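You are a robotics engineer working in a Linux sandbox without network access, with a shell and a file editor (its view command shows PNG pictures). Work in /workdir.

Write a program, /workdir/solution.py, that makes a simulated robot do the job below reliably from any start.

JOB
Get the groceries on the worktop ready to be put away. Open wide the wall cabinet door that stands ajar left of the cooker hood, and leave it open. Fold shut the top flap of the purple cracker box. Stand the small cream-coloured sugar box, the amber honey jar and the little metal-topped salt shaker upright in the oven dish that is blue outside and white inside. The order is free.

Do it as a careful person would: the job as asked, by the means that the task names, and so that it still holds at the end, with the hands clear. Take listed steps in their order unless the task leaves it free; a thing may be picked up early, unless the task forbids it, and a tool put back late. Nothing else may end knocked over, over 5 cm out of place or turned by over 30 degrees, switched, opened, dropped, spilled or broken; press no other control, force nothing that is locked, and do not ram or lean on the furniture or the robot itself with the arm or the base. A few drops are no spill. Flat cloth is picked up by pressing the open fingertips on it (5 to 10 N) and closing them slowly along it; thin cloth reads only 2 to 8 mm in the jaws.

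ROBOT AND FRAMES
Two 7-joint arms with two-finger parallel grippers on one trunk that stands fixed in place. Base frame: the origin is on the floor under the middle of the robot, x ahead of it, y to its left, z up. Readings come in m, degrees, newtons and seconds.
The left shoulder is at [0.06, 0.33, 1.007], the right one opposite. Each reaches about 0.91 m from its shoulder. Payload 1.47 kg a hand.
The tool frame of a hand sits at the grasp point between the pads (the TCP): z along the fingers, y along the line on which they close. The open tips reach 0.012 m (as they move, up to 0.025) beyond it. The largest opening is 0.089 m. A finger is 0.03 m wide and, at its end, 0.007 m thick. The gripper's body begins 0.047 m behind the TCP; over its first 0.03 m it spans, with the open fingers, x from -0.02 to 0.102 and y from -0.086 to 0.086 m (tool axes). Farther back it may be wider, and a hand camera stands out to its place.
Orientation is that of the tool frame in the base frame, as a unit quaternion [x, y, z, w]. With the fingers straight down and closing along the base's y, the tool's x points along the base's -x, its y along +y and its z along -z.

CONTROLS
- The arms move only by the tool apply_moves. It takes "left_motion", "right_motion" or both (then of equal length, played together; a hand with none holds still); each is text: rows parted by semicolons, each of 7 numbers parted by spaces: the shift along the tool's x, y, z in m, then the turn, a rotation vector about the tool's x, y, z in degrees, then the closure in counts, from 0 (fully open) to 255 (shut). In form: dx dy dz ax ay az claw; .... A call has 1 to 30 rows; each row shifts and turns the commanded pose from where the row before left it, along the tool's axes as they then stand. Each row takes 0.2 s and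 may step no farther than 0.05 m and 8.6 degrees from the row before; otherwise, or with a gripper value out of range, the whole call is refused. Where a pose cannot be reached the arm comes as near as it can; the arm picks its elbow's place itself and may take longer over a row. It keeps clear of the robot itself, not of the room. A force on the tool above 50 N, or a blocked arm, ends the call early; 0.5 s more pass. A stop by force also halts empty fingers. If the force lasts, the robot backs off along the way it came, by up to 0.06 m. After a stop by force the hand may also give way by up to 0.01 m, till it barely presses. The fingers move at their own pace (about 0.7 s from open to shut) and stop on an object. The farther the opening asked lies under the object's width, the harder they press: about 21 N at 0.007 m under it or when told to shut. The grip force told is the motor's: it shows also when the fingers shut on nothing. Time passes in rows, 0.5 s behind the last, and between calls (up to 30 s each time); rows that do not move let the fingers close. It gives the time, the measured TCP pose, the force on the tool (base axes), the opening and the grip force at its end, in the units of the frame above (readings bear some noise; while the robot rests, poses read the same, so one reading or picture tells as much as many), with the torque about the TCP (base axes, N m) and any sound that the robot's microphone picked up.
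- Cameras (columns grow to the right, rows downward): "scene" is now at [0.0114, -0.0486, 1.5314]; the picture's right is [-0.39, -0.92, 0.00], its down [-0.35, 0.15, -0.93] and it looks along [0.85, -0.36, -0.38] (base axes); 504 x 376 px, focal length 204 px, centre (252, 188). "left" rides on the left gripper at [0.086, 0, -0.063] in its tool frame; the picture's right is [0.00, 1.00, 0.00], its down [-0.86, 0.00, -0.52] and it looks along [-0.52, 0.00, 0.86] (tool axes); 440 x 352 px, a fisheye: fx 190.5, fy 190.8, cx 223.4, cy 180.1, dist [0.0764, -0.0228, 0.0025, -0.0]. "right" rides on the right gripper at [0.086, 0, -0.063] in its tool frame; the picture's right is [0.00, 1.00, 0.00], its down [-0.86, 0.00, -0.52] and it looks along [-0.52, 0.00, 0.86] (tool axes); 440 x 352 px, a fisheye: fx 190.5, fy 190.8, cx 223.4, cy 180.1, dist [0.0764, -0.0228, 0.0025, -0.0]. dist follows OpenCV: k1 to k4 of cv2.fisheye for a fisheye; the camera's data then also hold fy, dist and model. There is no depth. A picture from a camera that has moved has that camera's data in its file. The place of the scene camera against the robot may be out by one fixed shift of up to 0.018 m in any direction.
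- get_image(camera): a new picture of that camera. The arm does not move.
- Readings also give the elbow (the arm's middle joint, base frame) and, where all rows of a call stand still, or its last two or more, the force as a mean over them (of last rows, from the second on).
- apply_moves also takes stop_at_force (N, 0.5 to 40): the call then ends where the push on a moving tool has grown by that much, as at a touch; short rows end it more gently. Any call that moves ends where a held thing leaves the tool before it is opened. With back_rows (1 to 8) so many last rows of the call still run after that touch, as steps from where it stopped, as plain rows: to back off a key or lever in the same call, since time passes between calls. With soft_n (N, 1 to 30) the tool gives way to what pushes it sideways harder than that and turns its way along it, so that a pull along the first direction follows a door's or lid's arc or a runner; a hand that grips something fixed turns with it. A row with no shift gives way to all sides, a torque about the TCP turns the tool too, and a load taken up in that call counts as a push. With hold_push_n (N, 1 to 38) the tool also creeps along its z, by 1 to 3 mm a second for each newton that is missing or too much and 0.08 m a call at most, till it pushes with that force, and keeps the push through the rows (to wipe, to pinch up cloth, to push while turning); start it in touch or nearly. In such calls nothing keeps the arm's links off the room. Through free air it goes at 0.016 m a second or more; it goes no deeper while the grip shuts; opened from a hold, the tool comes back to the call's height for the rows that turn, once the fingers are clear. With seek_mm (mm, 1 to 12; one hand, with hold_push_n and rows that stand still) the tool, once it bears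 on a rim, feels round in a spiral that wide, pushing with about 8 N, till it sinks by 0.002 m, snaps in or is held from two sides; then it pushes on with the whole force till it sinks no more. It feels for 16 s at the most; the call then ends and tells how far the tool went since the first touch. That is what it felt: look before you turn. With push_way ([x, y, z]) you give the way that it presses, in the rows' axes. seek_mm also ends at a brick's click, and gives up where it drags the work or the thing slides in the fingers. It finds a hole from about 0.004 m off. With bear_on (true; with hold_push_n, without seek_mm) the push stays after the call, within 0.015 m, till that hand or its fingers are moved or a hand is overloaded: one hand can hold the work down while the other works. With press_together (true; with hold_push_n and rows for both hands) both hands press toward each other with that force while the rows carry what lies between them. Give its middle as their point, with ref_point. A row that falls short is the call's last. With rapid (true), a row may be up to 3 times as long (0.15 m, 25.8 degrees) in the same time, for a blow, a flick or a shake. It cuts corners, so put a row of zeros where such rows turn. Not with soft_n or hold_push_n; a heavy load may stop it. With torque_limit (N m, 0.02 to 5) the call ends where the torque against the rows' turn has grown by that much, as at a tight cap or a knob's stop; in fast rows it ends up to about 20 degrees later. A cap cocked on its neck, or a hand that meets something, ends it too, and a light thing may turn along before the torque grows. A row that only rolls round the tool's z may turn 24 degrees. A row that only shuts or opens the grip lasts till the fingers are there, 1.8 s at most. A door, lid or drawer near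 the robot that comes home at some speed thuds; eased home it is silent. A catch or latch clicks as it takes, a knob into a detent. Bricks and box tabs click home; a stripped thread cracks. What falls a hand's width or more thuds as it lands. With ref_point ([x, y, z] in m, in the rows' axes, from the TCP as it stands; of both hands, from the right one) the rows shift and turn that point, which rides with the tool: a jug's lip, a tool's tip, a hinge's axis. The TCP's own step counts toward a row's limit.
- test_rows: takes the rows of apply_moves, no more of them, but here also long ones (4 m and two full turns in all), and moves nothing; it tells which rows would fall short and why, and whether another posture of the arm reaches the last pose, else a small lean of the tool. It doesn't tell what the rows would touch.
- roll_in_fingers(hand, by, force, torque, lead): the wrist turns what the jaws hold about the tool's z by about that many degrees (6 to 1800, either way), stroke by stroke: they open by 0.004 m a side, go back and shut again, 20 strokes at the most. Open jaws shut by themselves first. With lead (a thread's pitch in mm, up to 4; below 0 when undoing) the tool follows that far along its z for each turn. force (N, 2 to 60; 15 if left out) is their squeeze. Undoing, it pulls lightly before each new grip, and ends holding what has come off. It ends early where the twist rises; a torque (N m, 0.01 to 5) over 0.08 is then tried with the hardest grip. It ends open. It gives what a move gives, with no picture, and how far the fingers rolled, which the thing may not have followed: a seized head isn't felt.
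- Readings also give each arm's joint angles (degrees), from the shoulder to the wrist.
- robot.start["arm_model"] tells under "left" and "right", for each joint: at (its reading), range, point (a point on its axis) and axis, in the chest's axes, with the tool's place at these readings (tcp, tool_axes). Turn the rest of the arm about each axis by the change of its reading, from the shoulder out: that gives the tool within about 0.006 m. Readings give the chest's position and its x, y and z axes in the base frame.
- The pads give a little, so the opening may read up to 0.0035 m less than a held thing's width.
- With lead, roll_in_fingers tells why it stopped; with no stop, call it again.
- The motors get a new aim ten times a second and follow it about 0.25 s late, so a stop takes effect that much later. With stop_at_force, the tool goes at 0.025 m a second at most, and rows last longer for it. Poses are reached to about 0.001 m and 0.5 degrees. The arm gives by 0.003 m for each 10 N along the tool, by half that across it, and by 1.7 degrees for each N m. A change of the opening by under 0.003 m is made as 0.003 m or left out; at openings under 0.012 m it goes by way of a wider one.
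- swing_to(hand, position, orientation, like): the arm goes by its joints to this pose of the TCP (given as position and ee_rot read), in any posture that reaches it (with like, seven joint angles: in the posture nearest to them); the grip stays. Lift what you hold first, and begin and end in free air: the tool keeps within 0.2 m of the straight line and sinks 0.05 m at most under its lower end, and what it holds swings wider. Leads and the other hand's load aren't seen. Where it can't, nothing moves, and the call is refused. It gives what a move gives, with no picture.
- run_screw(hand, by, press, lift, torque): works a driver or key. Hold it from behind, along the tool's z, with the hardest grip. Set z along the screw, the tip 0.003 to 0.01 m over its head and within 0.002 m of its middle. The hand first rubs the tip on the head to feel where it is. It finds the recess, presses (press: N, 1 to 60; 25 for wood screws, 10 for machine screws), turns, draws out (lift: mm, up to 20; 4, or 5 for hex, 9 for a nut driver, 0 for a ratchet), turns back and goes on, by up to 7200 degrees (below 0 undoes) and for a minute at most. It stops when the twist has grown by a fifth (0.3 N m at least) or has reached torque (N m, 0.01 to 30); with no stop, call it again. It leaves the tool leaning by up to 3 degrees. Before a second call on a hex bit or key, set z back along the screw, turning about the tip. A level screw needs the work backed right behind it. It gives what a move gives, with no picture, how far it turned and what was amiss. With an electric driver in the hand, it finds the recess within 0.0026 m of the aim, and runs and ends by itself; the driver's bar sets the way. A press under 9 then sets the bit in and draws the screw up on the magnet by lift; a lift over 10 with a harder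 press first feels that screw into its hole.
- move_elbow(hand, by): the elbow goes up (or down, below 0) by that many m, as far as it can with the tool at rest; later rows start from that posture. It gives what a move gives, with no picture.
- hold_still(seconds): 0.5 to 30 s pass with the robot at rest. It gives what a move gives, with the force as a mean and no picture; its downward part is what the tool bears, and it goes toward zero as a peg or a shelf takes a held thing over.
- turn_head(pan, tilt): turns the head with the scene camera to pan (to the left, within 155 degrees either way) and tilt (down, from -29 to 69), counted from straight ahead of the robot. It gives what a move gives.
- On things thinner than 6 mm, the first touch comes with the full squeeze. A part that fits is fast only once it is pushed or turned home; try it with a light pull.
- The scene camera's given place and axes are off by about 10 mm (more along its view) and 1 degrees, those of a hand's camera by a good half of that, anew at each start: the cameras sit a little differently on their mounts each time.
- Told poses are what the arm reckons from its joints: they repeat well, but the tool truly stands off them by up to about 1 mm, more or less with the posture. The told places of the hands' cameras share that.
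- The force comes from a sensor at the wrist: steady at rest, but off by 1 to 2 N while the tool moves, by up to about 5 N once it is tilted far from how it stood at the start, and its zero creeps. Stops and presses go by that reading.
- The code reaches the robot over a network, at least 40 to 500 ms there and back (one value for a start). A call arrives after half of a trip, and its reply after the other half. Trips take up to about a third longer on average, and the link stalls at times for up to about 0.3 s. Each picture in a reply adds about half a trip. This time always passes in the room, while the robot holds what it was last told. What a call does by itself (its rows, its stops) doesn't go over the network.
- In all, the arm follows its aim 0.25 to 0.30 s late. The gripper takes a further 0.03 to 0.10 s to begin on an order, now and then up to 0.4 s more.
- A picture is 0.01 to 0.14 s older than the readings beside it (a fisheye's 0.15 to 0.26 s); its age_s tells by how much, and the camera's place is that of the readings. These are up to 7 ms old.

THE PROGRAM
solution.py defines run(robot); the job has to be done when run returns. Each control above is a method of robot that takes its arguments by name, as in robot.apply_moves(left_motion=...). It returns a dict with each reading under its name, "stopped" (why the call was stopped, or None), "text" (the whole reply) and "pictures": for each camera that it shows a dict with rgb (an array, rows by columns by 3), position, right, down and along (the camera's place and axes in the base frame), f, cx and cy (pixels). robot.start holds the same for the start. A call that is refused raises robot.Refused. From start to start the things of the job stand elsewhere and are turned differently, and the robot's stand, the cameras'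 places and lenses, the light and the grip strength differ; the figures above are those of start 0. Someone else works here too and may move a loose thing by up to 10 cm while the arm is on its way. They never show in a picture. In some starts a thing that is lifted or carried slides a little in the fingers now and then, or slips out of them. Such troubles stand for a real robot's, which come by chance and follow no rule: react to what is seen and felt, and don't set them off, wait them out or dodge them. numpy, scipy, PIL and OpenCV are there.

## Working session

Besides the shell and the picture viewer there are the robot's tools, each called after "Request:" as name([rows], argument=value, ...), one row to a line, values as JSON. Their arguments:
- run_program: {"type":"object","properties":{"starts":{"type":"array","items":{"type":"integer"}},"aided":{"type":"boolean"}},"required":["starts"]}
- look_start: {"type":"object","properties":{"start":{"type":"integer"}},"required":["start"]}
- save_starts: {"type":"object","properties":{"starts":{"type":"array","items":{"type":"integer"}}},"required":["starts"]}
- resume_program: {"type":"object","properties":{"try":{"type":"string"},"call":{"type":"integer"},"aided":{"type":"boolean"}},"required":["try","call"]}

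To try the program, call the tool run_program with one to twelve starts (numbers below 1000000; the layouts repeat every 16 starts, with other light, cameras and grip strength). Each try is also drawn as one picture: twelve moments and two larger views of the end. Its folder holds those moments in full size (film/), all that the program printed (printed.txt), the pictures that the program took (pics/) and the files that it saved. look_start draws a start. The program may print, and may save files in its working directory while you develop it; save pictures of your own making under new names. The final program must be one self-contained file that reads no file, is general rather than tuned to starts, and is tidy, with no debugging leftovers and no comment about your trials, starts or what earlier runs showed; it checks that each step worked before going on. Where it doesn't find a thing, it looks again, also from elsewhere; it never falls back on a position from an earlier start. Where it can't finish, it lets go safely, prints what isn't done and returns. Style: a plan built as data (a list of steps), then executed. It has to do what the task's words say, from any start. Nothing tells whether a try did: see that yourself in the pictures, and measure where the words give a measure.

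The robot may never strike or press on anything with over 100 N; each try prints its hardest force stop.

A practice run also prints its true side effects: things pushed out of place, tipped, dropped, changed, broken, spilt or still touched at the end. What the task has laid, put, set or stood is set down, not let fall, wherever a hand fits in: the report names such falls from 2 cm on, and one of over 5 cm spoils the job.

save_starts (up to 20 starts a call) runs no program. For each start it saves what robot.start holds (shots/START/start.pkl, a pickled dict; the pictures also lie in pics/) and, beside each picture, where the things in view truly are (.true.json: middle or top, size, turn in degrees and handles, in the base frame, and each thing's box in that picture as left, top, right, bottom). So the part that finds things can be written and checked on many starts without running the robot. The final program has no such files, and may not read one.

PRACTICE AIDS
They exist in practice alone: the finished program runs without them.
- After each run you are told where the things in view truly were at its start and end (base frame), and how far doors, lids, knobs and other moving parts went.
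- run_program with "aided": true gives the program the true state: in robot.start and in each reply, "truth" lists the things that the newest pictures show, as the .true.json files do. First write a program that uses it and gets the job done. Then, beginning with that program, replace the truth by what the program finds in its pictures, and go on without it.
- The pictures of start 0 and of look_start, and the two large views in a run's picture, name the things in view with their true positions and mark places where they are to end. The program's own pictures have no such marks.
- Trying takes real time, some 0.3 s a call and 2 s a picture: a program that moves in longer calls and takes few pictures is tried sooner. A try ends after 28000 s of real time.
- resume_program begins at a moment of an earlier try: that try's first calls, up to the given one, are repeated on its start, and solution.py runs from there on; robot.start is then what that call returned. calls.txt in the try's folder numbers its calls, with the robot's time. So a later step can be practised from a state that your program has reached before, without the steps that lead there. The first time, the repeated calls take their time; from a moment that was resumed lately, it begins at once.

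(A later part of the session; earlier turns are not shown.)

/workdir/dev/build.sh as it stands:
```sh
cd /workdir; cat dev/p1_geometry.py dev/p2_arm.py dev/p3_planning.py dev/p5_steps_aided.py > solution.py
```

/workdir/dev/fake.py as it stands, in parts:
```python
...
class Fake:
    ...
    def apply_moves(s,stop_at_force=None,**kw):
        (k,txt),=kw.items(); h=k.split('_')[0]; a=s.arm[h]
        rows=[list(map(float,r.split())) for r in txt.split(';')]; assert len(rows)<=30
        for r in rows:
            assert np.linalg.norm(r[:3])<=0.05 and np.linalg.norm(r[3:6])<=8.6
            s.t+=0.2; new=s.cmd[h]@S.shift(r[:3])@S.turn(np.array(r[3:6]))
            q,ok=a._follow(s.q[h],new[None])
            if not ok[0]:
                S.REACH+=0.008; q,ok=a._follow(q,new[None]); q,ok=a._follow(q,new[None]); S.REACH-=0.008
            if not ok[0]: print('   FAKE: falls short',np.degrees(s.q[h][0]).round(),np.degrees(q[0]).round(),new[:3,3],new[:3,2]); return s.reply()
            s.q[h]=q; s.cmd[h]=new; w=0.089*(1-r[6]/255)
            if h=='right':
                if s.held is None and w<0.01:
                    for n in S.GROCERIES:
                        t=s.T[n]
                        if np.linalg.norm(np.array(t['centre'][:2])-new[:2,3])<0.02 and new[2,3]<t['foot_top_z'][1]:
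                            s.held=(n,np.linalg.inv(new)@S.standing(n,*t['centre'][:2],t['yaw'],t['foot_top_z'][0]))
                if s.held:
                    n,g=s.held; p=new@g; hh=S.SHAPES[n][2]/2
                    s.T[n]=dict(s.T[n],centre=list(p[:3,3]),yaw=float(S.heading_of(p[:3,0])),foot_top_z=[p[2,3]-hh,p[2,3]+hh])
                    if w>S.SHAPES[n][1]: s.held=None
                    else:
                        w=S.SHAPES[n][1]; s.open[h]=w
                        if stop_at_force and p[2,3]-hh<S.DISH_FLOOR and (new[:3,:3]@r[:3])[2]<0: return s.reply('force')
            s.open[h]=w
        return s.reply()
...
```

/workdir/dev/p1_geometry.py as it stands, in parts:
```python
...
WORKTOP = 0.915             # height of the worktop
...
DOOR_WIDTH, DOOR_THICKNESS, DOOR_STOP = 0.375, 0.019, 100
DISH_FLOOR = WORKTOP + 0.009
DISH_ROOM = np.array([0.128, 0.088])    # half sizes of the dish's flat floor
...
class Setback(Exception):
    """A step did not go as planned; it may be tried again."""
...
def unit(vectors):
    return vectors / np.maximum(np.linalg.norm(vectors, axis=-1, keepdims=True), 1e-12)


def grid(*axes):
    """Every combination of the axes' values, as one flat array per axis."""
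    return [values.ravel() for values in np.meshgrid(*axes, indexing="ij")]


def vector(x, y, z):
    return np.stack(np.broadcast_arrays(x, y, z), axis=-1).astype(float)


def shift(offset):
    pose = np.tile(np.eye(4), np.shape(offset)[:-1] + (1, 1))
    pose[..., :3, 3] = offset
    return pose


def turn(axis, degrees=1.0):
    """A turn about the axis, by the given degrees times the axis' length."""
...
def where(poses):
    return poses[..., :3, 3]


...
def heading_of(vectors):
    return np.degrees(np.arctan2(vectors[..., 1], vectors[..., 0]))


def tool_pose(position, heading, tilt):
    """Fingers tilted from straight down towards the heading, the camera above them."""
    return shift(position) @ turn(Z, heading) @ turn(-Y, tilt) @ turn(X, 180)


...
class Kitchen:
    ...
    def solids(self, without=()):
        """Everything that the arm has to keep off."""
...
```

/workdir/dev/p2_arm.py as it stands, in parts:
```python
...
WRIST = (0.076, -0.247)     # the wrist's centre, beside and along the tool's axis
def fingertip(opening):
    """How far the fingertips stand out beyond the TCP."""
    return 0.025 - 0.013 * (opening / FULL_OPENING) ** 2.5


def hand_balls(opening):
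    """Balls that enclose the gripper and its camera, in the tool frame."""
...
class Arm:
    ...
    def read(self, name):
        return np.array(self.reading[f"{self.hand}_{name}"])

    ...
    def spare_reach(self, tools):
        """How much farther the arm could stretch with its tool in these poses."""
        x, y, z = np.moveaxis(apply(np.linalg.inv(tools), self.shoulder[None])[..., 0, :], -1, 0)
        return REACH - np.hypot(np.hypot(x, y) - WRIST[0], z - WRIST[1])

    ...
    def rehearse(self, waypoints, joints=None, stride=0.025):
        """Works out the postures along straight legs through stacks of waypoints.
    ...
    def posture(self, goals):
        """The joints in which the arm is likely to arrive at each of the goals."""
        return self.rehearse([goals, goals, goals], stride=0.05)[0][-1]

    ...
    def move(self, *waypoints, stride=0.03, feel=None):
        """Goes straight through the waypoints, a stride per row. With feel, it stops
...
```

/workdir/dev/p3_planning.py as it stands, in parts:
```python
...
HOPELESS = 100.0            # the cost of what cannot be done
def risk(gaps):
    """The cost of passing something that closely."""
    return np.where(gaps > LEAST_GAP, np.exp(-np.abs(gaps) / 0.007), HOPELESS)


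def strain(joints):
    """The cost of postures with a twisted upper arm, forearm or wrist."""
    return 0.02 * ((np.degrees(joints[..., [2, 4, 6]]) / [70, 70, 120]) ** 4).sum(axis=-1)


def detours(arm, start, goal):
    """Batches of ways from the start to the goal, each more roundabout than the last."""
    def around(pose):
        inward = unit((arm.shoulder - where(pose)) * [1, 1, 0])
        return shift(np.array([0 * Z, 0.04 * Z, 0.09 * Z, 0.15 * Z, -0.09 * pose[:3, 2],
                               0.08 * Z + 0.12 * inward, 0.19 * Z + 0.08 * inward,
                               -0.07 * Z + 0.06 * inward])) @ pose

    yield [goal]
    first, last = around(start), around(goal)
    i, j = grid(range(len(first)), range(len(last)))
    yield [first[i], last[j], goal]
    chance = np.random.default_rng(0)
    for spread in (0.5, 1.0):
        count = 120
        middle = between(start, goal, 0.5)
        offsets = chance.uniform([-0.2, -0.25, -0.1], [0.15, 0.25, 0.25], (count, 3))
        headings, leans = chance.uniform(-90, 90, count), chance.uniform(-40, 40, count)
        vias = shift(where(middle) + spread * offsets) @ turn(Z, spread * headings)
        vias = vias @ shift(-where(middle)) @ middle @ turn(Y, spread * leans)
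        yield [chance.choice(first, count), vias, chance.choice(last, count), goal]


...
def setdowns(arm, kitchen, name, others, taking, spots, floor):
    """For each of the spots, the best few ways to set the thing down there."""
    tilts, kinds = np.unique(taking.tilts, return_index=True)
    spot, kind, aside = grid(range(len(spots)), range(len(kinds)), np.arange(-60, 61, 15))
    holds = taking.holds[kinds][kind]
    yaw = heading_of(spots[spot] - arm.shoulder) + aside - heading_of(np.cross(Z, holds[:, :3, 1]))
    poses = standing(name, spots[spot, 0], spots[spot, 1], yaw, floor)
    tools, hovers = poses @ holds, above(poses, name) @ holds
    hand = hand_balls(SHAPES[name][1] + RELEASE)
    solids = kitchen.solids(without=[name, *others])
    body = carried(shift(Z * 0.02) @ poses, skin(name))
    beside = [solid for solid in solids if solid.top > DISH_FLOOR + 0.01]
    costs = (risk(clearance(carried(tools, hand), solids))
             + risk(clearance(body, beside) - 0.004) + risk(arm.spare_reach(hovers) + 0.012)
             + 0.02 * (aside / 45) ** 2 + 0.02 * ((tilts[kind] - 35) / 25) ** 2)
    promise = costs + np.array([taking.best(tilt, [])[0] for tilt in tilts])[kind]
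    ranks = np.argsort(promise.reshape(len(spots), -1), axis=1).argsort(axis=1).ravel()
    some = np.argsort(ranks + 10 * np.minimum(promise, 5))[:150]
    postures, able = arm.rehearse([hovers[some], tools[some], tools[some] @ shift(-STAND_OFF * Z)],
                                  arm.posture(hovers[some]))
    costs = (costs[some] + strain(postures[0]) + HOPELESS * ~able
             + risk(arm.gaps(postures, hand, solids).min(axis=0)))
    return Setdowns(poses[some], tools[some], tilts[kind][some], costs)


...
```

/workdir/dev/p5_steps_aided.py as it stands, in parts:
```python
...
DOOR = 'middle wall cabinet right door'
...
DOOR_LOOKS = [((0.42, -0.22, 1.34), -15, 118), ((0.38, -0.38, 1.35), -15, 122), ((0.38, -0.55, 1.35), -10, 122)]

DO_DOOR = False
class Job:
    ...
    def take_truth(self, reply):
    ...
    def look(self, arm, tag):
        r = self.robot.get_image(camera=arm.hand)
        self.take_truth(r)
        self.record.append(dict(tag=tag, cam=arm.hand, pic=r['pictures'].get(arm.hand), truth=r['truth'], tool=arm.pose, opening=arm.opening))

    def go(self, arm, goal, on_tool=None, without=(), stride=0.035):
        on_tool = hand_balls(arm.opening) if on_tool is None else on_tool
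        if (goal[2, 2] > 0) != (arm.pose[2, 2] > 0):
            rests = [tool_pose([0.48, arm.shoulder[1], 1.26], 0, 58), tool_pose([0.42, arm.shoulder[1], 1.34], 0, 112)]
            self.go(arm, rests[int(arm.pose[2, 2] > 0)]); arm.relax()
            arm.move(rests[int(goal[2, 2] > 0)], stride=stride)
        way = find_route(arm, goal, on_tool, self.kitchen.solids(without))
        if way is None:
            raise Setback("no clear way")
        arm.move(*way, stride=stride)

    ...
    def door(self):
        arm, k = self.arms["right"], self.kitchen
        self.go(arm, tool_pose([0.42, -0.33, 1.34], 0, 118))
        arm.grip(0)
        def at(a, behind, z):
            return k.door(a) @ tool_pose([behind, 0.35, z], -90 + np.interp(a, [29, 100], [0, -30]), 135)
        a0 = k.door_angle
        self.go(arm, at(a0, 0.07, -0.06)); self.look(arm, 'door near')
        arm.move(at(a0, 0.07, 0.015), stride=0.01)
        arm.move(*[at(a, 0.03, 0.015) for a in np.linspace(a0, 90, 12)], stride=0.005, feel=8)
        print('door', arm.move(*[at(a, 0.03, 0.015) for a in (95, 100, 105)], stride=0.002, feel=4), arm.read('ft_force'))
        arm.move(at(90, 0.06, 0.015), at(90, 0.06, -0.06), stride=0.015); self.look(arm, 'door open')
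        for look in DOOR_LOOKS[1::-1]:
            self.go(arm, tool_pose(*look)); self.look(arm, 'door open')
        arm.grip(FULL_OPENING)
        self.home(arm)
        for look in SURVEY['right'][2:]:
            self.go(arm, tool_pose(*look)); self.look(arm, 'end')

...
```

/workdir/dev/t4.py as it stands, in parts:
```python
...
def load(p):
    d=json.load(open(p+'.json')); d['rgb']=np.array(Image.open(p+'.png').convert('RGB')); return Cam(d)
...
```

```bash
cd /workdir; for s in 0 1 2 3; do echo == $s; cut -c1-150 runs/008_start$s/log.txt | grep -v -e 'truth moved' -e '  open'; done; grep 'truth moved' runs/008_start2/log.txt | cut -c1-150
```

```text
== 0
flap touch True [-0.     -0.0006  0.0002] [-0.1  1.1  0.5]
PLAN 4.0s honey jar cost 0.012 tilt 35 heading 5 -> 19 at [0.064 0.   ]
  grip 0.0675 20.9 [-0.3  0.1  0.3]
  lifted 0.0675 [-0.1 -0.1 -5. ] [0.02 0.03 0.01]
  carried 0.0675 [-0.5  0.1 -5. ] [-0.03 -0.02 -0.01]
  down True [ 0.0003  0.0005 -0.0034] [-0.1 -0.2 -2.2]
PLAN 1.8s salt shaker cost 0.043 tilt 35 heading -32 -> 40 at [-0.048  0.03 ]
  grip 0.0393 20.9 [-0.1  0.4  0.1]
  lifted 0.0393 [-0.2  0.3 -0.9] [-0.03 -0.01 -0.02]
  carried 0.0393 [ 0.1  0.  -1.1] [0.   0.02 0.02]
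  down True [ 0.0009 -0.0003 -0.0022] [0.5 0.  0.6]
PLAN 1.2s sugar box cost 0.075 tilt 30 heading 44 -> 5 at [-0.064 -0.045]
  grip 0.0385 20.8 [ 0.1 -0.2  0.3]
  lifted 0.0385 [ 0.4  0.2 -3. ] [-0.05  0.07  0.01]
  carried 0.038 [-0.3  0.4 -3.1] [-0.05 -0.01 -0.03]
  down True [0.0011 0.0002 0.0051] [ 0.1  0.3 -2. ]
== 1
flap touch True [0.0003 0.0001 0.0014] [-1.1  0.1  1.5]
PLAN 2.6s honey jar cost 0.013 tilt 35 heading -9 -> 18 at [-0.064  0.   ]
  grip 0.0697 24.5 [-0.4 -0.4  0. ]
  lifted 0.0697 [-0.3 -0.2 -5.4] [ 0.02 -0.01  0.02]
  carried 0.0697 [-0.2 -0.3 -5.1] [ 0.03 -0.01  0.02]
  down True [ 0.0003  0.0003 -0.0021] [ 0.1 -0.4 -2.3]
PLAN 1.7s salt shaker cost 0.044 tilt 35 heading -44 -> 26 at [ 0.048 -0.03 ]
  grip 0.0391 25.0 [-0.4 -0.3  0.2]
  lifted 0.0391 [-0.4 -0.4 -1.3] [ 0.03 -0.05  0.05]
  carried 0.0384 [-0.2 -0.2 -1. ] [ 0.01 -0.01  0.02]
  down True [0.0011 0.0005 0.0008] [-0.2 -0.1  0.2]
PLAN 1.2s sugar box cost 0.038 tilt 30 heading 23 -> -11 at [0.048 0.045]
  grip 0.0384 24.4 [0.1 0.  0.1]
  lifted 0.0384 [-0.2  0.1 -3.3] [-0.03 -0.01  0.  ]
  carried 0.0384 [-0.3 -0.2 -2.9] [0.03 0.01 0.03]
  down True [ 0.0005 -0.0002 -0.0033] [ 0.   0.1 -1.9]
== 2
flap touch True [ 0.0001 -0.001   0.0005] [-0.8  0.6  1.5]
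PLAN 3.4s honey jar cost 0.015 tilt 35 heading 17 -> 16 at [-0.064  0.   ]
  grip 0.0672 24.0 [ 0.7 -0.1 -0.9]
  lifted 0.0672 [ 0.3  0.9 -6.1] [-0.09 -0.03 -0.07]
  carried 0.0672 [ 0.4  0.3 -6.1] [-0.01 -0.02 -0.03]
  down True [-0.0006  0.0004 -0.0026] [ 0.6  0.4 -3.8]
PLAN 1.9s salt shaker cost 0.042 tilt 35 heading 16 -> 39 at [ 0.048 -0.03 ]
  grip 0.0391 24.1 [ 0.3  0.3 -0.8]
  lifted 0.0391 [ 0.7  0.2 -2.2] [-0.01 -0.01 -0.02]
  carried 0.0391 [ 0.2  1.  -2.3] [-0.05 -0.05 -0.05]
  down True [ 0.0006  0.0003 -0.0038] [ 0.3  0.8 -0.3]
PLAN 1.1s sugar box cost 0.042 tilt 30 heading 17 -> 3 at [0.048 0.045]
  grip 0.0384 24.0 [ 0.4 -0.1 -0.8]
  lifted 0.0384 [ 0.4  0.4 -4.2] [-0.04  0.   -0.03]
  carried 0.0384 [ 0.7  0.1 -3.9] [ 0.    0.04 -0.01]
  down True [-0.0005  0.0008  0.0033] [ 0.9  0.1 -3.6]
== 3
flap touch True [-0.0001 -0.0003  0.0005] [0.  0.2 0.9]
PLAN 3.9s honey jar cost 0.014 tilt 35 heading -14 -> 22 at [ 0.064 -0.   ]
  grip 0.0675 27.6 [0.6 0.6 0.4]
  lifted 0.0675 [ 0.4  0.4 -5. ] [-0.03  0.1  -0.03]
  carried 0.0675 [-0.2  0.  -5.2] [-0.01  0.02  0.01]
  down True [-0.     -0.0001 -0.0028] [-0.2 -0.4 -2.6]
PLAN 1.8s salt shaker cost 0.043 tilt 35 heading -16 -> 30 at [-0.048  0.03 ]
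  grip 0.0392 27.5 [-0.3  0.  -0.2]
  lifted 0.0392 [-0.1  0.4 -1.2] [-0.04 -0.01 -0.01]
  carried 0.0392 [-0.2  0.4 -1. ] [-0.06 -0.01 -0.02]
  down True [ 0.0005  0.0002 -0.0031] [-0.1 -0.2  0.5]
PLAN 1.1s sugar box cost 0.046 tilt 30 heading 35 -> -6 at [-0.048 -0.045]
  grip 0.0381 27.9 [-0.5 -0.1  0.1]
  lifted 0.0381 [ 0.  -0.5 -3.2] [0.04 0.02 0.03]
  carried 0.0381 [ 0.1  0.  -3.2] [-0.01  0.05  0.01]
  down True [ 0.0006  0.0005 -0.0025] [-0.2  0.3 -2.2]
   truth moved honey jar [ 0.43   -0.201   0.9645] -> [0.429, -0.201, 0.983] -148.0 tilt 0
   truth moved honey jar [ 0.429  -0.201   0.9845] -> [0.648, 0.019, 1.043] -149.0 tilt 0
   truth moved honey jar [0.648  0.019  1.0435] -> [0.646, 0.02, 0.969] -149.0 tilt 0
   truth moved salt shaker [ 0.834 -0.157  0.959] -> [0.833, -0.157, 0.979] -133.0 tilt 0
   truth moved salt shaker [ 0.833 -0.157  0.979] -> [0.536, 0.053, 1.039] -110.0 tilt 0
   truth moved salt shaker [0.536 0.053 1.039] -> [0.536, 0.053, 0.965] -110.0 tilt 0
   truth moved sugar box [ 0.48   -0.387   1.0005] -> [0.479, -0.386, 1.021] 17.0 tilt 1
   truth moved sugar box [ 0.479  -0.386   1.0205] -> [0.534, -0.023, 1.08] 2.0 tilt 1
   truth moved sugar box [ 0.534  -0.023   1.0795] -> [0.528, -0.022, 1.006] 3.0 tilt 0
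```

View /workdir/runs/008_start2/film.png

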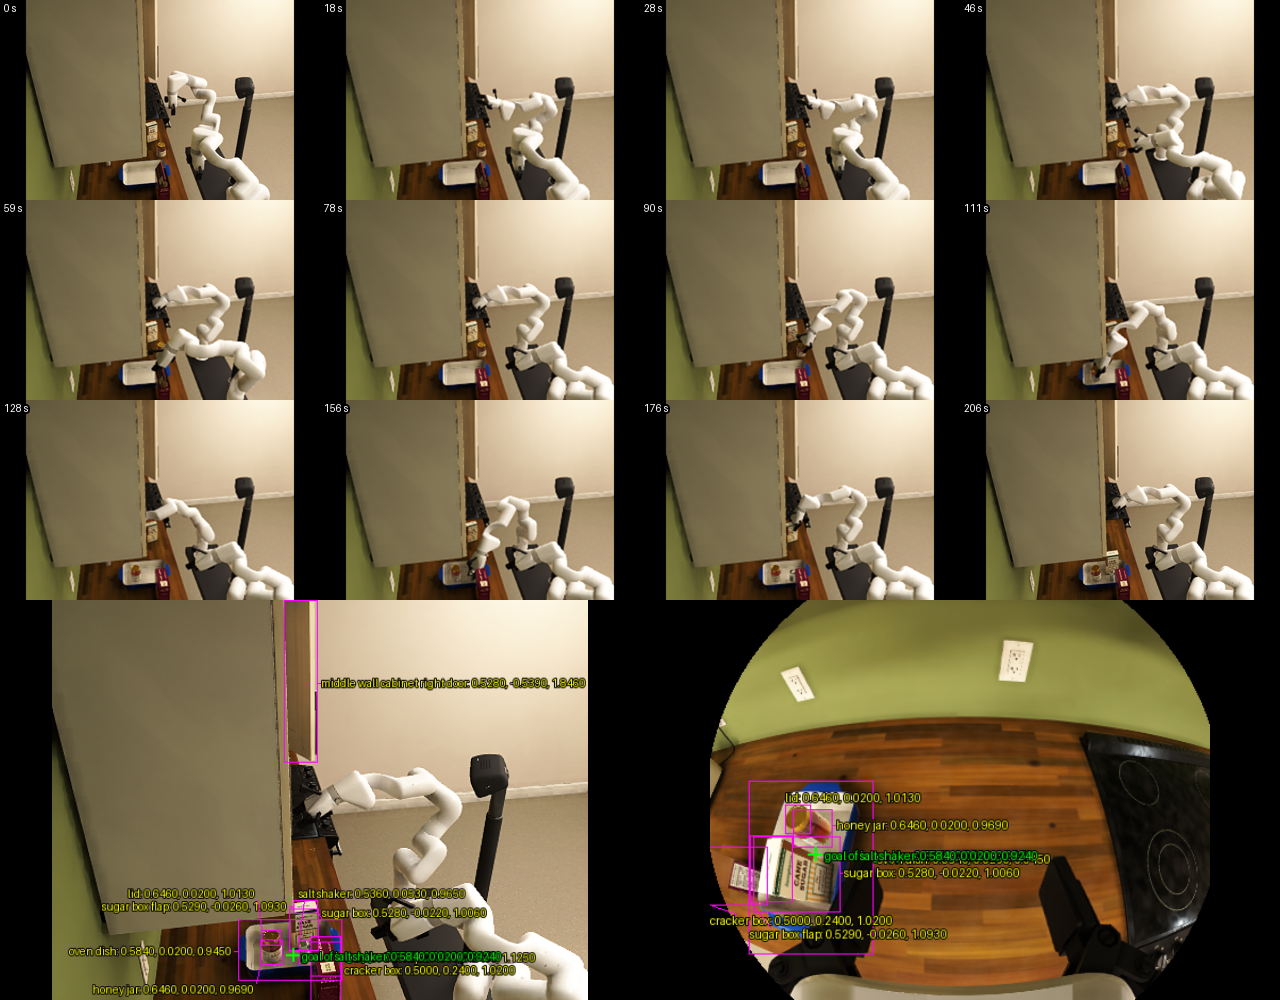

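```bash
cd /workdir; export OMP_NUM_THREADS=1 OPENBLAS_NUM_THREADS=1
python3 - <<'EOF'
import pickle
for s in (0,2):
    for r in pickle.load(open(f'runs/008_start{s}/record.pkl','rb')):
        if 'sugar' in r['tag']:
            print(s,r['tag'],[(t['name'][6:],t.get('now'),t['centre'],t.get('tilt')) for t in r['truth'] if 'sugar' in t['name']])
p='/workdir/dev/p1_geometry.py'; s=open(p).read()
s=s.replace("DISH_FLOOR = WORKTOP + 0.009","DISH_FLOOR = WORKTOP + 0.006"); open(p,'w').write(s)
p='/workdir/dev/p3_planning.py'; s=open(p).read()
s+='''

def plan_door_push(arm, kitchen):
    """Shut fingers reach up behind the door's lower edge and swing it round. Returns the
    tool's pose as a function of the door's angle and of the fingertips' place from it."""
    def pushing(radius, lag, lean):
        def pose(angle, behind=0.028, up=0.03):
            heading = -90 - lean - lag * (angle - kitchen.door_angle)
            tips = tool_pose(vector(behind, radius, up), heading, 135)
            return kitchen.door(angle) @ tips @ shift(-fingertip(0) * Z)
        return pose

    choices = grid((0.335, 0.315), (0.4, 0.6, 0.8, 1.0), (0, 15, 30))
    pose, start = pushing(*choices), kitchen.door_angle
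    below = pose(start, 0.06, -0.05)
    arc = [pose(angle) for angle in np.linspace(start, DOOR_STOP + 6, 8)]
    postures, able = arm.rehearse([below, pose(start, 0.06), *arc], arm.posture(below))
    gaps = arm.gaps(postures, hand_balls(0), kitchen.solids(without=["door"])).min(axis=0)
    spare = np.min([arm.spare_reach(tools) for tools in arc], axis=0)
    costs = risk(gaps) + risk(spare) + strain(postures).max(axis=0) + HOPELESS * ~able
    if costs.min() >= HOPELESS:
        raise Setback("the door is out of reach")
    return pushing(*np.transpose(choices)[np.argmin(costs)])
'''
open(p,'w').write(s)
p='/workdir/dev/p5_steps_aided.py'; s=open(p).read()
a=s.index("        def at(a, behind, z):"); b=s.index("        for look in DOOR_LOOKS[1::-1]")
s=s[:a]+'''        at = plan_door_push(arm, k); a0 = k.door_angle
        self.go(arm, at(a0, 0.06, -0.05)); self.look(arm, 'door near'); q0 = arm.read('joint angles').round()
        arm.move(at(a0, 0.06), stride=0.01)
        t = arm.move(*[at(a) for a in np.linspace(a0, 90, 12)], stride=0.005, feel=8)
        print('DOOR', t, arm.move(*[at(a) for a in (95, 100, 105)], stride=0.002, feel=4), arm.read('ft_force'), q0, arm.read('joint angles').round(), heading_of(at(a0)[:3,2]).round(), heading_of(at(100)[:3,2]).round())
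        arm.move(at(90, 0.05), at(90, 0.05, -0.05), stride=0.015); k.door_angle = 100; self.look(arm, 'door open')
'''+s[b:]
s=s.replace("DO_DOOR = False","DO_DOOR = True")
s=s.replace("        self.take_truth(r)\n","        self.take_truth(r)\n        for t in r['truth']:\n            if t['name'] == 'sugar box flap' and t['now'] > 0.5: print('   sugar flap', tag, t['now'])\n")
open(p,'w').write(s)
p='/workdir/dev/fake.py'; s=open(p).read()
s=s.replace("            if h=='right':\n","            if h=='right' and new[2,3]>1.47 and new[1,3]<s.T[S.DOOR]['pivot'][1]+0.05: s.T[S.DOOR]=dict(s.T[S.DOOR],now=100)\n            if h=='right':\n")
open(p,'w').write(s)
EOF
sh dev/build.sh
(python3 dev/fake.py 0 1 2 3 4 5 6 7 > /tmp/f1.txt 2>&1 & python3 dev/fake.py 8 9 10 11 12 13 14 15 > /tmp/f2.txt 2>&1; wait); cat /tmp/f1.txt /tmp/f2.txt | grep -e ==== -e DOOR -e SETB -e FA -e WRIST -e Error | sed 's/DOOR False False .0 0 0.//; s/\. / /g; s/  */ /g' | tr '\n' ' ' | sed 's/=====/\n/g'
```

```text
0 pre sugar box [('box', None, [0.544, -0.578, 1.0], 0), ('box flap', -0.0, [0.547, -0.581, 1.085], None)]
0 near sugar box [('box', None, [0.544, -0.578, 1.0], 0), ('box flap', -0.0, [0.547, -0.581, 1.085], None)]
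0 at sugar box [('box', None, [0.544, -0.578, 1.0], 0), ('box flap', -0.0, [0.547, -0.581, 1.085], None)]
0 grip sugar box [('box', None, [0.544, -0.578, 1.001], 0), ('box flap', -0.0, [0.546, -0.581, 1.085], None)]
0 lift sugar box [('box', None, [0.545, -0.578, 1.02], 0), ('box flap', -0.0, [0.548, -0.58, 1.104], None)]
0 over sugar box [('box', None, [0.631, -0.124, 1.071], 1), ('box flap', 1.4, [0.632, -0.127, 1.156], None)]
0 after sugar box [('box', None, [0.631, -0.122, 1.006], 0), ('box flap', 1.4, [0.631, -0.126, 1.091], None)]
2 pre sugar box [('box', None, [0.48, -0.387, 1.0], 0), ('box flap', -0.0, [0.481, -0.391, 1.085], None)]
2 near sugar box [('box', None, [0.48, -0.387, 1.0], 0), ('box flap', -0.0, [0.481, -0.391, 1.085], None)]
2 at sugar box [('box', None, [0.48, -0.387, 1.0], 0), ('box flap', -0.0, [0.481, -0.391, 1.085], None)]
2 grip sugar box [('box', None, [0.48, -0.387, 1.001], 0), ('box flap', 0.0, [0.481, -0.39, 1.085], None)]
2 lift sugar box [('box', None, [0.479, -0.386, 1.021], 1), ('box flap', -0.0, [0.48, -0.389, 1.105], None)]
2 over sugar box [('box', None, [0.534, -0.023, 1.08], 1), ('box flap', -0.0, [0.535, -0.026, 1.164], None)]
2 after sugar box [('box', None, [0.528, -0.022, 1.006], 0), ('box flap', 4.9, [0.529, -0.026, 1.093], None)]

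 0 WRIST [ 117 58 -147 128 65 57 -44.] [ 169.0119 41.9223 -171.9748 133.2103 13.9011 30.8233 -10.0865] FAILED no clear way 
 1  [-129 -52 98 90 84 -64 -48.] [-95 17 29 91 -23 -63 21.] -76.0 -48.0 
 2  [-109 -47 96 98 85 -74 -58.] [-38 2 -45 106 -34 -79 51.] -76.0 -33.0 
 3  [-112 -58 86 103 90 -60 -49.] [-76 3 -2 105 -23 -70 32.] -76.0 -48.0 
 4 FAILED the door is out of reach 
 5 FAILED the door is out of reach 
 6  [-97 -49 85 114 75 -64 -36.] [-51 -7 -22 117 -22 -70 26.] -61.0 -47.0 
 7 FAILED the door is out of reach 
 8 FAILED the door is out of reach 
 9 FAILED the door is out of reach 
 10 FAILED the door is out of reach 
 11 FAILED the door is out of reach 
 12  [ -5 26 10 86 36 -90 -59.] [-46 21 -28 85 -12 -64 31.] -61.0 -47.0 
 13 FAILED the door is out of reach 
 14  [-20 -3 13 125 35 -91 -43.] [-43 22 -51 89 -9 -66 38.] -61.0 -61.0 
 15  [-124 -60 91 86 96 -60 -56.] [-91 6 23 103 -19 -67 22.] -76.0 -48.0 
```

```bash
cd /workdir; export OMP_NUM_THREADS=1 OPENBLAS_NUM_THREADS=1
python3 - <<'EOF'
p='/workdir/dev/p3_planning.py'; s=open(p).read()
a=s.index("    def around(pose):"); b=s.index("    i, j = grid(range(len(first))")
s=s[:a]+'''    def around(pose, other):
        inward = unit((arm.shoulder - where(pose)) * [1, 1, 0])
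        offsets = np.array([0 * Z, 0.04 * Z, 0.09 * Z, 0.15 * Z, -0.09 * pose[:3, 2],
                            0.08 * Z + 0.12 * inward, 0.19 * Z + 0.08 * inward,
                            -0.07 * Z + 0.06 * inward])
        bearing = heading_of(-inward)
        swung = about(arm.shoulder, bearing - heading_of(where(other) - arm.shoulder)) @ other
        squared = about(where(pose), bearing - hand_heading(pose)) @ pose
        return np.concatenate([shift(offsets) @ pose, [swung, squared, shift(0.08 * Z) @ squared]])

    yield [goal]
    first, last = around(start, goal), around(goal, start)
'''+s[b:]
s=s.replace('''        vias = shift(where(middle) + spread * offsets) @ turn(Z, spread * headings)
        vias = vias @ shift(-where(middle)) @ middle @ turn(Y, spread * leans)
''','''        vias = (shift(spread * offsets) @ about(where(middle), spread * headings)
                @ middle @ turn(Y, spread * leans))
''')
s=s.replace("heading_of(np.cross(Z, holds[:, :3, 1]))","hand_heading(holds)")
s=s.replace("def pushing(radius, lag, lean):","def pushing(radius, lag, lean, tilt):").replace("heading, 135)","heading, tilt)")
s=s.replace("(0, 15, 30))","(0, 15, 30), (118, 126, 134))")
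s=s.replace('''    below = pose(start, 0.06, -0.05)
''','''    below = pose(start, 0.085, -0.05)
''').replace("pose(start, 0.06), *arc","pose(start, 0.085), *arc")
open(p,'w').write(s)
p='/workdir/dev/p1_geometry.py'; s=open(p).read()
s=s.replace('''def tool_pose(''','''def about(point, degrees):
    """A turn about the upright line through the point."""
    return shift(point) @ turn(Z, degrees) @ shift(-point)


def hand_heading(tools):
    return heading_of(np.cross(Z, tools[..., :3, 1]))


def tool_pose(''')
open(p,'w').write(s)
p='/workdir/dev/p5_steps_aided.py'; s=open(p).read()
s=s.replace("at(a0, 0.06","at(a0, 0.085").replace("heading_of(at(100)[:3,2]).round())","heading_of(at(100)[:3,2]).round(), np.degrees(np.arccos(-at(a0)[2,2])).round())")
open(p,'w').write(s)
EOF
sh dev/build.sh
cat > dev/fakeall.sh <<'EOF'
cd /workdir; export OMP_NUM_THREADS=1 OPENBLAS_NUM_THREADS=1
(python3 dev/fake.py 0 1 2 3 4 5 6 7 > /tmp/f1.txt 2>&1 & python3 dev/fake.py 8 9 10 11 12 13 14 15 > /tmp/f2.txt 2>&1; wait); cat /tmp/f1.txt /tmp/f2.txt | grep -e ==== -e DOOR -e SETB -e FA -e WRIST -e Error | sed 's/DOOR False False .0 0 0.//; s/\. / /g; s/  */ /g' | tr '\n' ' ' | sed 's/=====/\n/g'
EOF
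time sh dev/fakeall.sh
```

```text
 0  [-119 -98 52 120 31 1 46.] [-93 -1 19 106 -26 -57 32.] -61.0 -47.0 126.0 
 1  [-13 18 27 93 43 -90 -67.] [-29 15 -57 92 -26 -61 49.] -61.0 -47.0 126.0 
 2  [-104 -99 48 129 3 3 63.] [-87 -12 6 117 -31 -61 40.] -61.0 -47.0 126.0 
 3  [-111 -97 51 124 52 8 18.] [-44 -15 -21 117 -8 -41 3.] -61.0 -61.0 118.0 
 4  [ -0 19 23 85 54 -90 -77.] [ 43 -71 -52 104 4 3 -61.] -61.0 -18.0 118.0 
 5  [-21 6 36 103 56 -87 -68.] [ 30 -50 -62 108 -5 -26 -44.] -61.0 -47.0 118.0 
 6  [-103 -97 48 129 -5 3 69.] [-96 -12 14 117 -31 -62 42.] -61.0 -47.0 126.0 
 7 FAILED the door is out of reach 
 8 FAILED the door is out of reach 
 9  [ 2 18 19 85 55 -89 -76.] [ 42 -71 -52 104 6 3 -63.] -61.0 -18.0 118.0 
 10  [-11 10 30 98 56 -90 -72.] [ 37 -72 -50 106 10 6 -64.] -61.0 -18.0 118.0 
 11 FAILED the door is out of reach 
 12  [ -4 28 17 76 43 -85 -70.] [-38 15 -39 90 -21 -56 38.] -61.0 -47.0 126.0 
 13 FAILED the door is out of reach 
 14  [-54 0 50 121 37 -91 -46.] [-65 16 -20 90 -14 -64 27.] -61.0 -61.0 134.0 
 15  [-118 -97 51 115 50 12 25.] [-25 -8 -46 106 -36 -45 34.] -61.0 -47.0 118.0 
real	1m5.518s
user	2m5.962s
sys	0m2.917s
```

```bash
cd /workdir; export OMP_NUM_THREADS=1 OPENBLAS_NUM_THREADS=1
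python3 - <<'EOF'
p='/workdir/dev/p3_planning.py'; s=open(p).read()
a=s.index("def plan_door_push")
s=s[:a]+'''def plan_door_push(arm, kitchen):
    """Shut fingers reach behind the door's free edge and swing it round. Returns the tool's
    pose as a function of the door's angle, the fingertips' depth behind the door's outer
    face and the way they are drawn back."""
    def pushing(lag, lean, tilt):
        def pose(angle, behind=0.028, back=0.0):
            heading = -90 - lean - lag * (angle - kitchen.door_angle)
            tips = tool_pose(vector(behind, DOOR_WIDTH - 0.04, 0.035), heading, tilt)
            return kitchen.door(angle) @ tips @ shift(-(fingertip(0) + back) * Z)
        return pose

    choices = grid((0.0, 0.3, 0.6, 0.8, 1.0), (-10, 0, 15), (70, 80, 89))
    pose, start = pushing(*choices), kitchen.door_angle
    before = pose(start, 0.06, 0.08)
    arc = [pose(angle) for angle in np.linspace(start, DOOR_STOP + 6, 8)]
    postures, able = arm.rehearse([before, pose(start, 0.06), *arc, pose(90, 0.05, 0.06)],
                                  arm.posture(before))
    gaps = arm.gaps(postures, hand_balls(0), kitchen.solids(without=["door"])).min(axis=0)
    spare = np.min([arm.spare_reach(tools) for tools in arc], axis=0)
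    costs = (risk(gaps) + risk(spare) + strain(postures).max(axis=0) + HOPELESS * ~able
             + 0.05 * (choices[1] / 10) ** 2)
    if costs.min() >= HOPELESS:
        raise Setback("the door is out of reach")
    return pushing(*np.transpose(choices)[np.argmin(costs)])
'''
open(p,'w').write(s)
p='/workdir/dev/p5_steps_aided.py'; s=open(p).read()
s=s.replace("at(a0, 0.085, -0.05)","at(a0, 0.06, 0.08)").replace("at(a0, 0.085)","at(a0, 0.06)").replace("at(90, 0.05, -0.05)","at(90, 0.05, 0.06)")
s=s.replace("        self.go(arm, tool_pose([0.42, -0.33, 1.34], 0, 118))\n","")
open(p,'w').write(s)
p='/workdir/dev/fake.py'; s=open(p).read()
s=s.replace("new[2,3]>1.47 and","new[2,3]>1.47 and new[0,3]<s.T[S.DOOR]['pivot'][0]-0.2 and")
open(p,'w').write(s)
EOF
sh dev/build.sh; sh dev/fakeall.sh
```

```text
 0  [-56 -27 55 82 -56 69 66.] [ 7 -33 -49 96 -32 17 6.] -61.0 -47.0 89.0 
 1  [-60 -31 48 88 -49 58 62.] [-22 -13 -37 91 -20 10 12.] -61.0 -61.0 89.0 
 2  [-61 -43 50 86 -37 66 57.] [ 15 -54 -43 99 -29 31 -9.] -61.0 -33.0 89.0 
 3  [-59 -43 44 92 -38 59 56.] [-26 -27 -30 101 -33 14 19.] -61.0 -61.0 89.0 
 4  [-83 -51 49 86 -13 53 45.] [-12 -25 -38 97 4 14 -19.] -61.0 -47.0 89.0 
 5  [-72 -50 39 98 -20 47 44.] [-30 -17 -31 95 -5 10 -3.] -61.0 -61.0 89.0 
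 6  [-57 -39 51 85 -43 69 60.] [ 18 -56 -43 98 -34 32 -6.] -61.0 -33.0 89.0 
 7 FAILED the door is out of reach 
 8  [-89 -38 71 67 -33 66 57.] [ 41 -51 -55 81 -9 41 -32.] -61.0 -11.0 89.0 
 9  [-85 -52 49 86 -11 53 44.] [-13 -24 -37 97 7 14 -21.] -61.0 -47.0 89.0 
 10  [-75 -54 42 93 -14 52 43.] [-42 -24 -18 103 -11 11 3.] -61.0 -61.0 89.0 
 11  [-88 -53 55 70 -10 68 46.] [ 23 -52 -46 92 1 41 -35.] -61.0 -11.0 89.0 
 12  [-89 -39 59 80 -26 50 53.] [-58 -5 -2 87 -10 10 10.] -61.0 -61.0 89.0 
 13  [-89 -37 72 67 -34 67 58.] [ 41 -52 -54 81 -11 41 -32.] -61.0 -11.0 89.0 
 14  [-50 -46 26 105 -40 47 52.] [ 5 -24 -63 88 -22 14 1.] -61.0 -61.0 89.0 
 15  [-66 -35 54 84 -43 62 60.] [ 2 -30 -47 97 -22 15 -0.] -61.0 -47.0 89.0 
```

```bash
cd /workdir; export OMP_NUM_THREADS=1 OPENBLAS_NUM_THREADS=1
python3 - <<'EOF'
p='/workdir/dev/p3_planning.py'; s=open(p).read()
s=s.replace('''            heading = -90 - lean - lag * (angle - kitchen.door_angle)
            tips = tool_pose(vector(behind, DOOR_WIDTH - 0.04, 0.035), heading, tilt)
''','''            slant = lean + lag * (angle - kitchen.door_angle)
            depth = behind - 0.04 * np.sin(np.radians(np.minimum(slant, 0)))
            tips = tool_pose(vector(depth, DOOR_WIDTH - 0.04, 0.035), -90 - slant, tilt)
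''').replace("(-10, 0, 15), (70, 80, 89))","(-20, -10, 0), (88, 96, 104))").replace("0.05 * (choices[1] / 10) ** 2","0.02 * (choices[1] / 10) ** 2")
open(p,'w').write(s)
p='/workdir/dev/p5_steps_aided.py'; s=open(p).read()
s=s.replace("(goal[2, 2] > 0) != (arm.pose[2, 2] > 0)","(goal[2, 2] > 0.34) != (arm.pose[2, 2] > 0.34)").replace("int(arm.pose[2, 2] > 0)","int(arm.pose[2, 2] > 0.34)").replace("int(goal[2, 2] > 0)","int(goal[2, 2] > 0.34)").replace("0, 112)]","0, 116)]")
open(p,'w').write(s)
EOF
sh dev/build.sh; sh dev/fakeall.sh
```

```text
 0  [-72 -47 50 95 -36 48 62.] [ 3 -32 -49 102 -29 3 5.] -61.0 -47.0 96.0 
 1  [-85 -60 45 109 -26 25 60.] [-76 -7 4 98 -39 -18 41.] -61.0 -61.0 104.0 
 2  [-53 -44 49 95 -50 62 67.] [ 21 -61 -44 104 -46 24 1.] -61.0 -33.0 96.0 
 3  [-62 -51 42 102 -38 48 60.] [-33 -25 -29 106 -40 1 28.] -61.0 -61.0 96.0 
 4  [-88 -68 46 106 -11 30 51.] [-73 -17 5 109 -22 -17 25.] -61.0 -61.0 104.0 
 5  [-73 -57 39 107 -22 36 49.] [-24 -18 -37 101 -16 -2 5.] -61.0 -61.0 96.0 
 6  [-55 -45 48 95 -48 61 66.] [ 21 -61 -44 104 -45 23 0.] -61.0 -33.0 96.0 
 7  [-98 -54 69 73 -30 53 67.] [ 72 -79 -40 82 -36 45 -29.] -61.0 10.0 104.0 
 8  [-103 -76 46 92 14 39 39.] [ 40 -60 -53 97 -2 19 -43.] -61.0 -11.0 104.0 
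 9  [-90 -70 45 107 -5 29 47.] [-70 -17 4 109 -17 -17 19.] -61.0 -61.0 104.0 
 10  [-77 -63 41 104 -12 41 44.] [-43 -24 -19 108 -15 -1 7.] -61.0 -61.0 96.0 
 11  [-85 -70 49 95 -12 45 53.] [ 35 -71 -44 107 -24 22 -24.] -61.0 -11.0 104.0 
 12  [-94 -58 51 101 -23 26 61.] [-125 -7 56 95 -23 -17 30.] -61.0 -61.0 104.0 
 13  [-103 -77 46 92 15 39 38.] [ 40 -60 -53 97 -1 19 -44.] -61.0 -11.0 104.0 
 14  [-66 -52 30 105 -19 42 38.] [ -9 -16 -55 87 6 14 -18.] -61.0 -61.0 88.0 
 15  [-91 -71 45 107 -1 29 44.] [ 46 -68 -51 87 -17 31 -38.] -61.0 -11.0 104.0 
```

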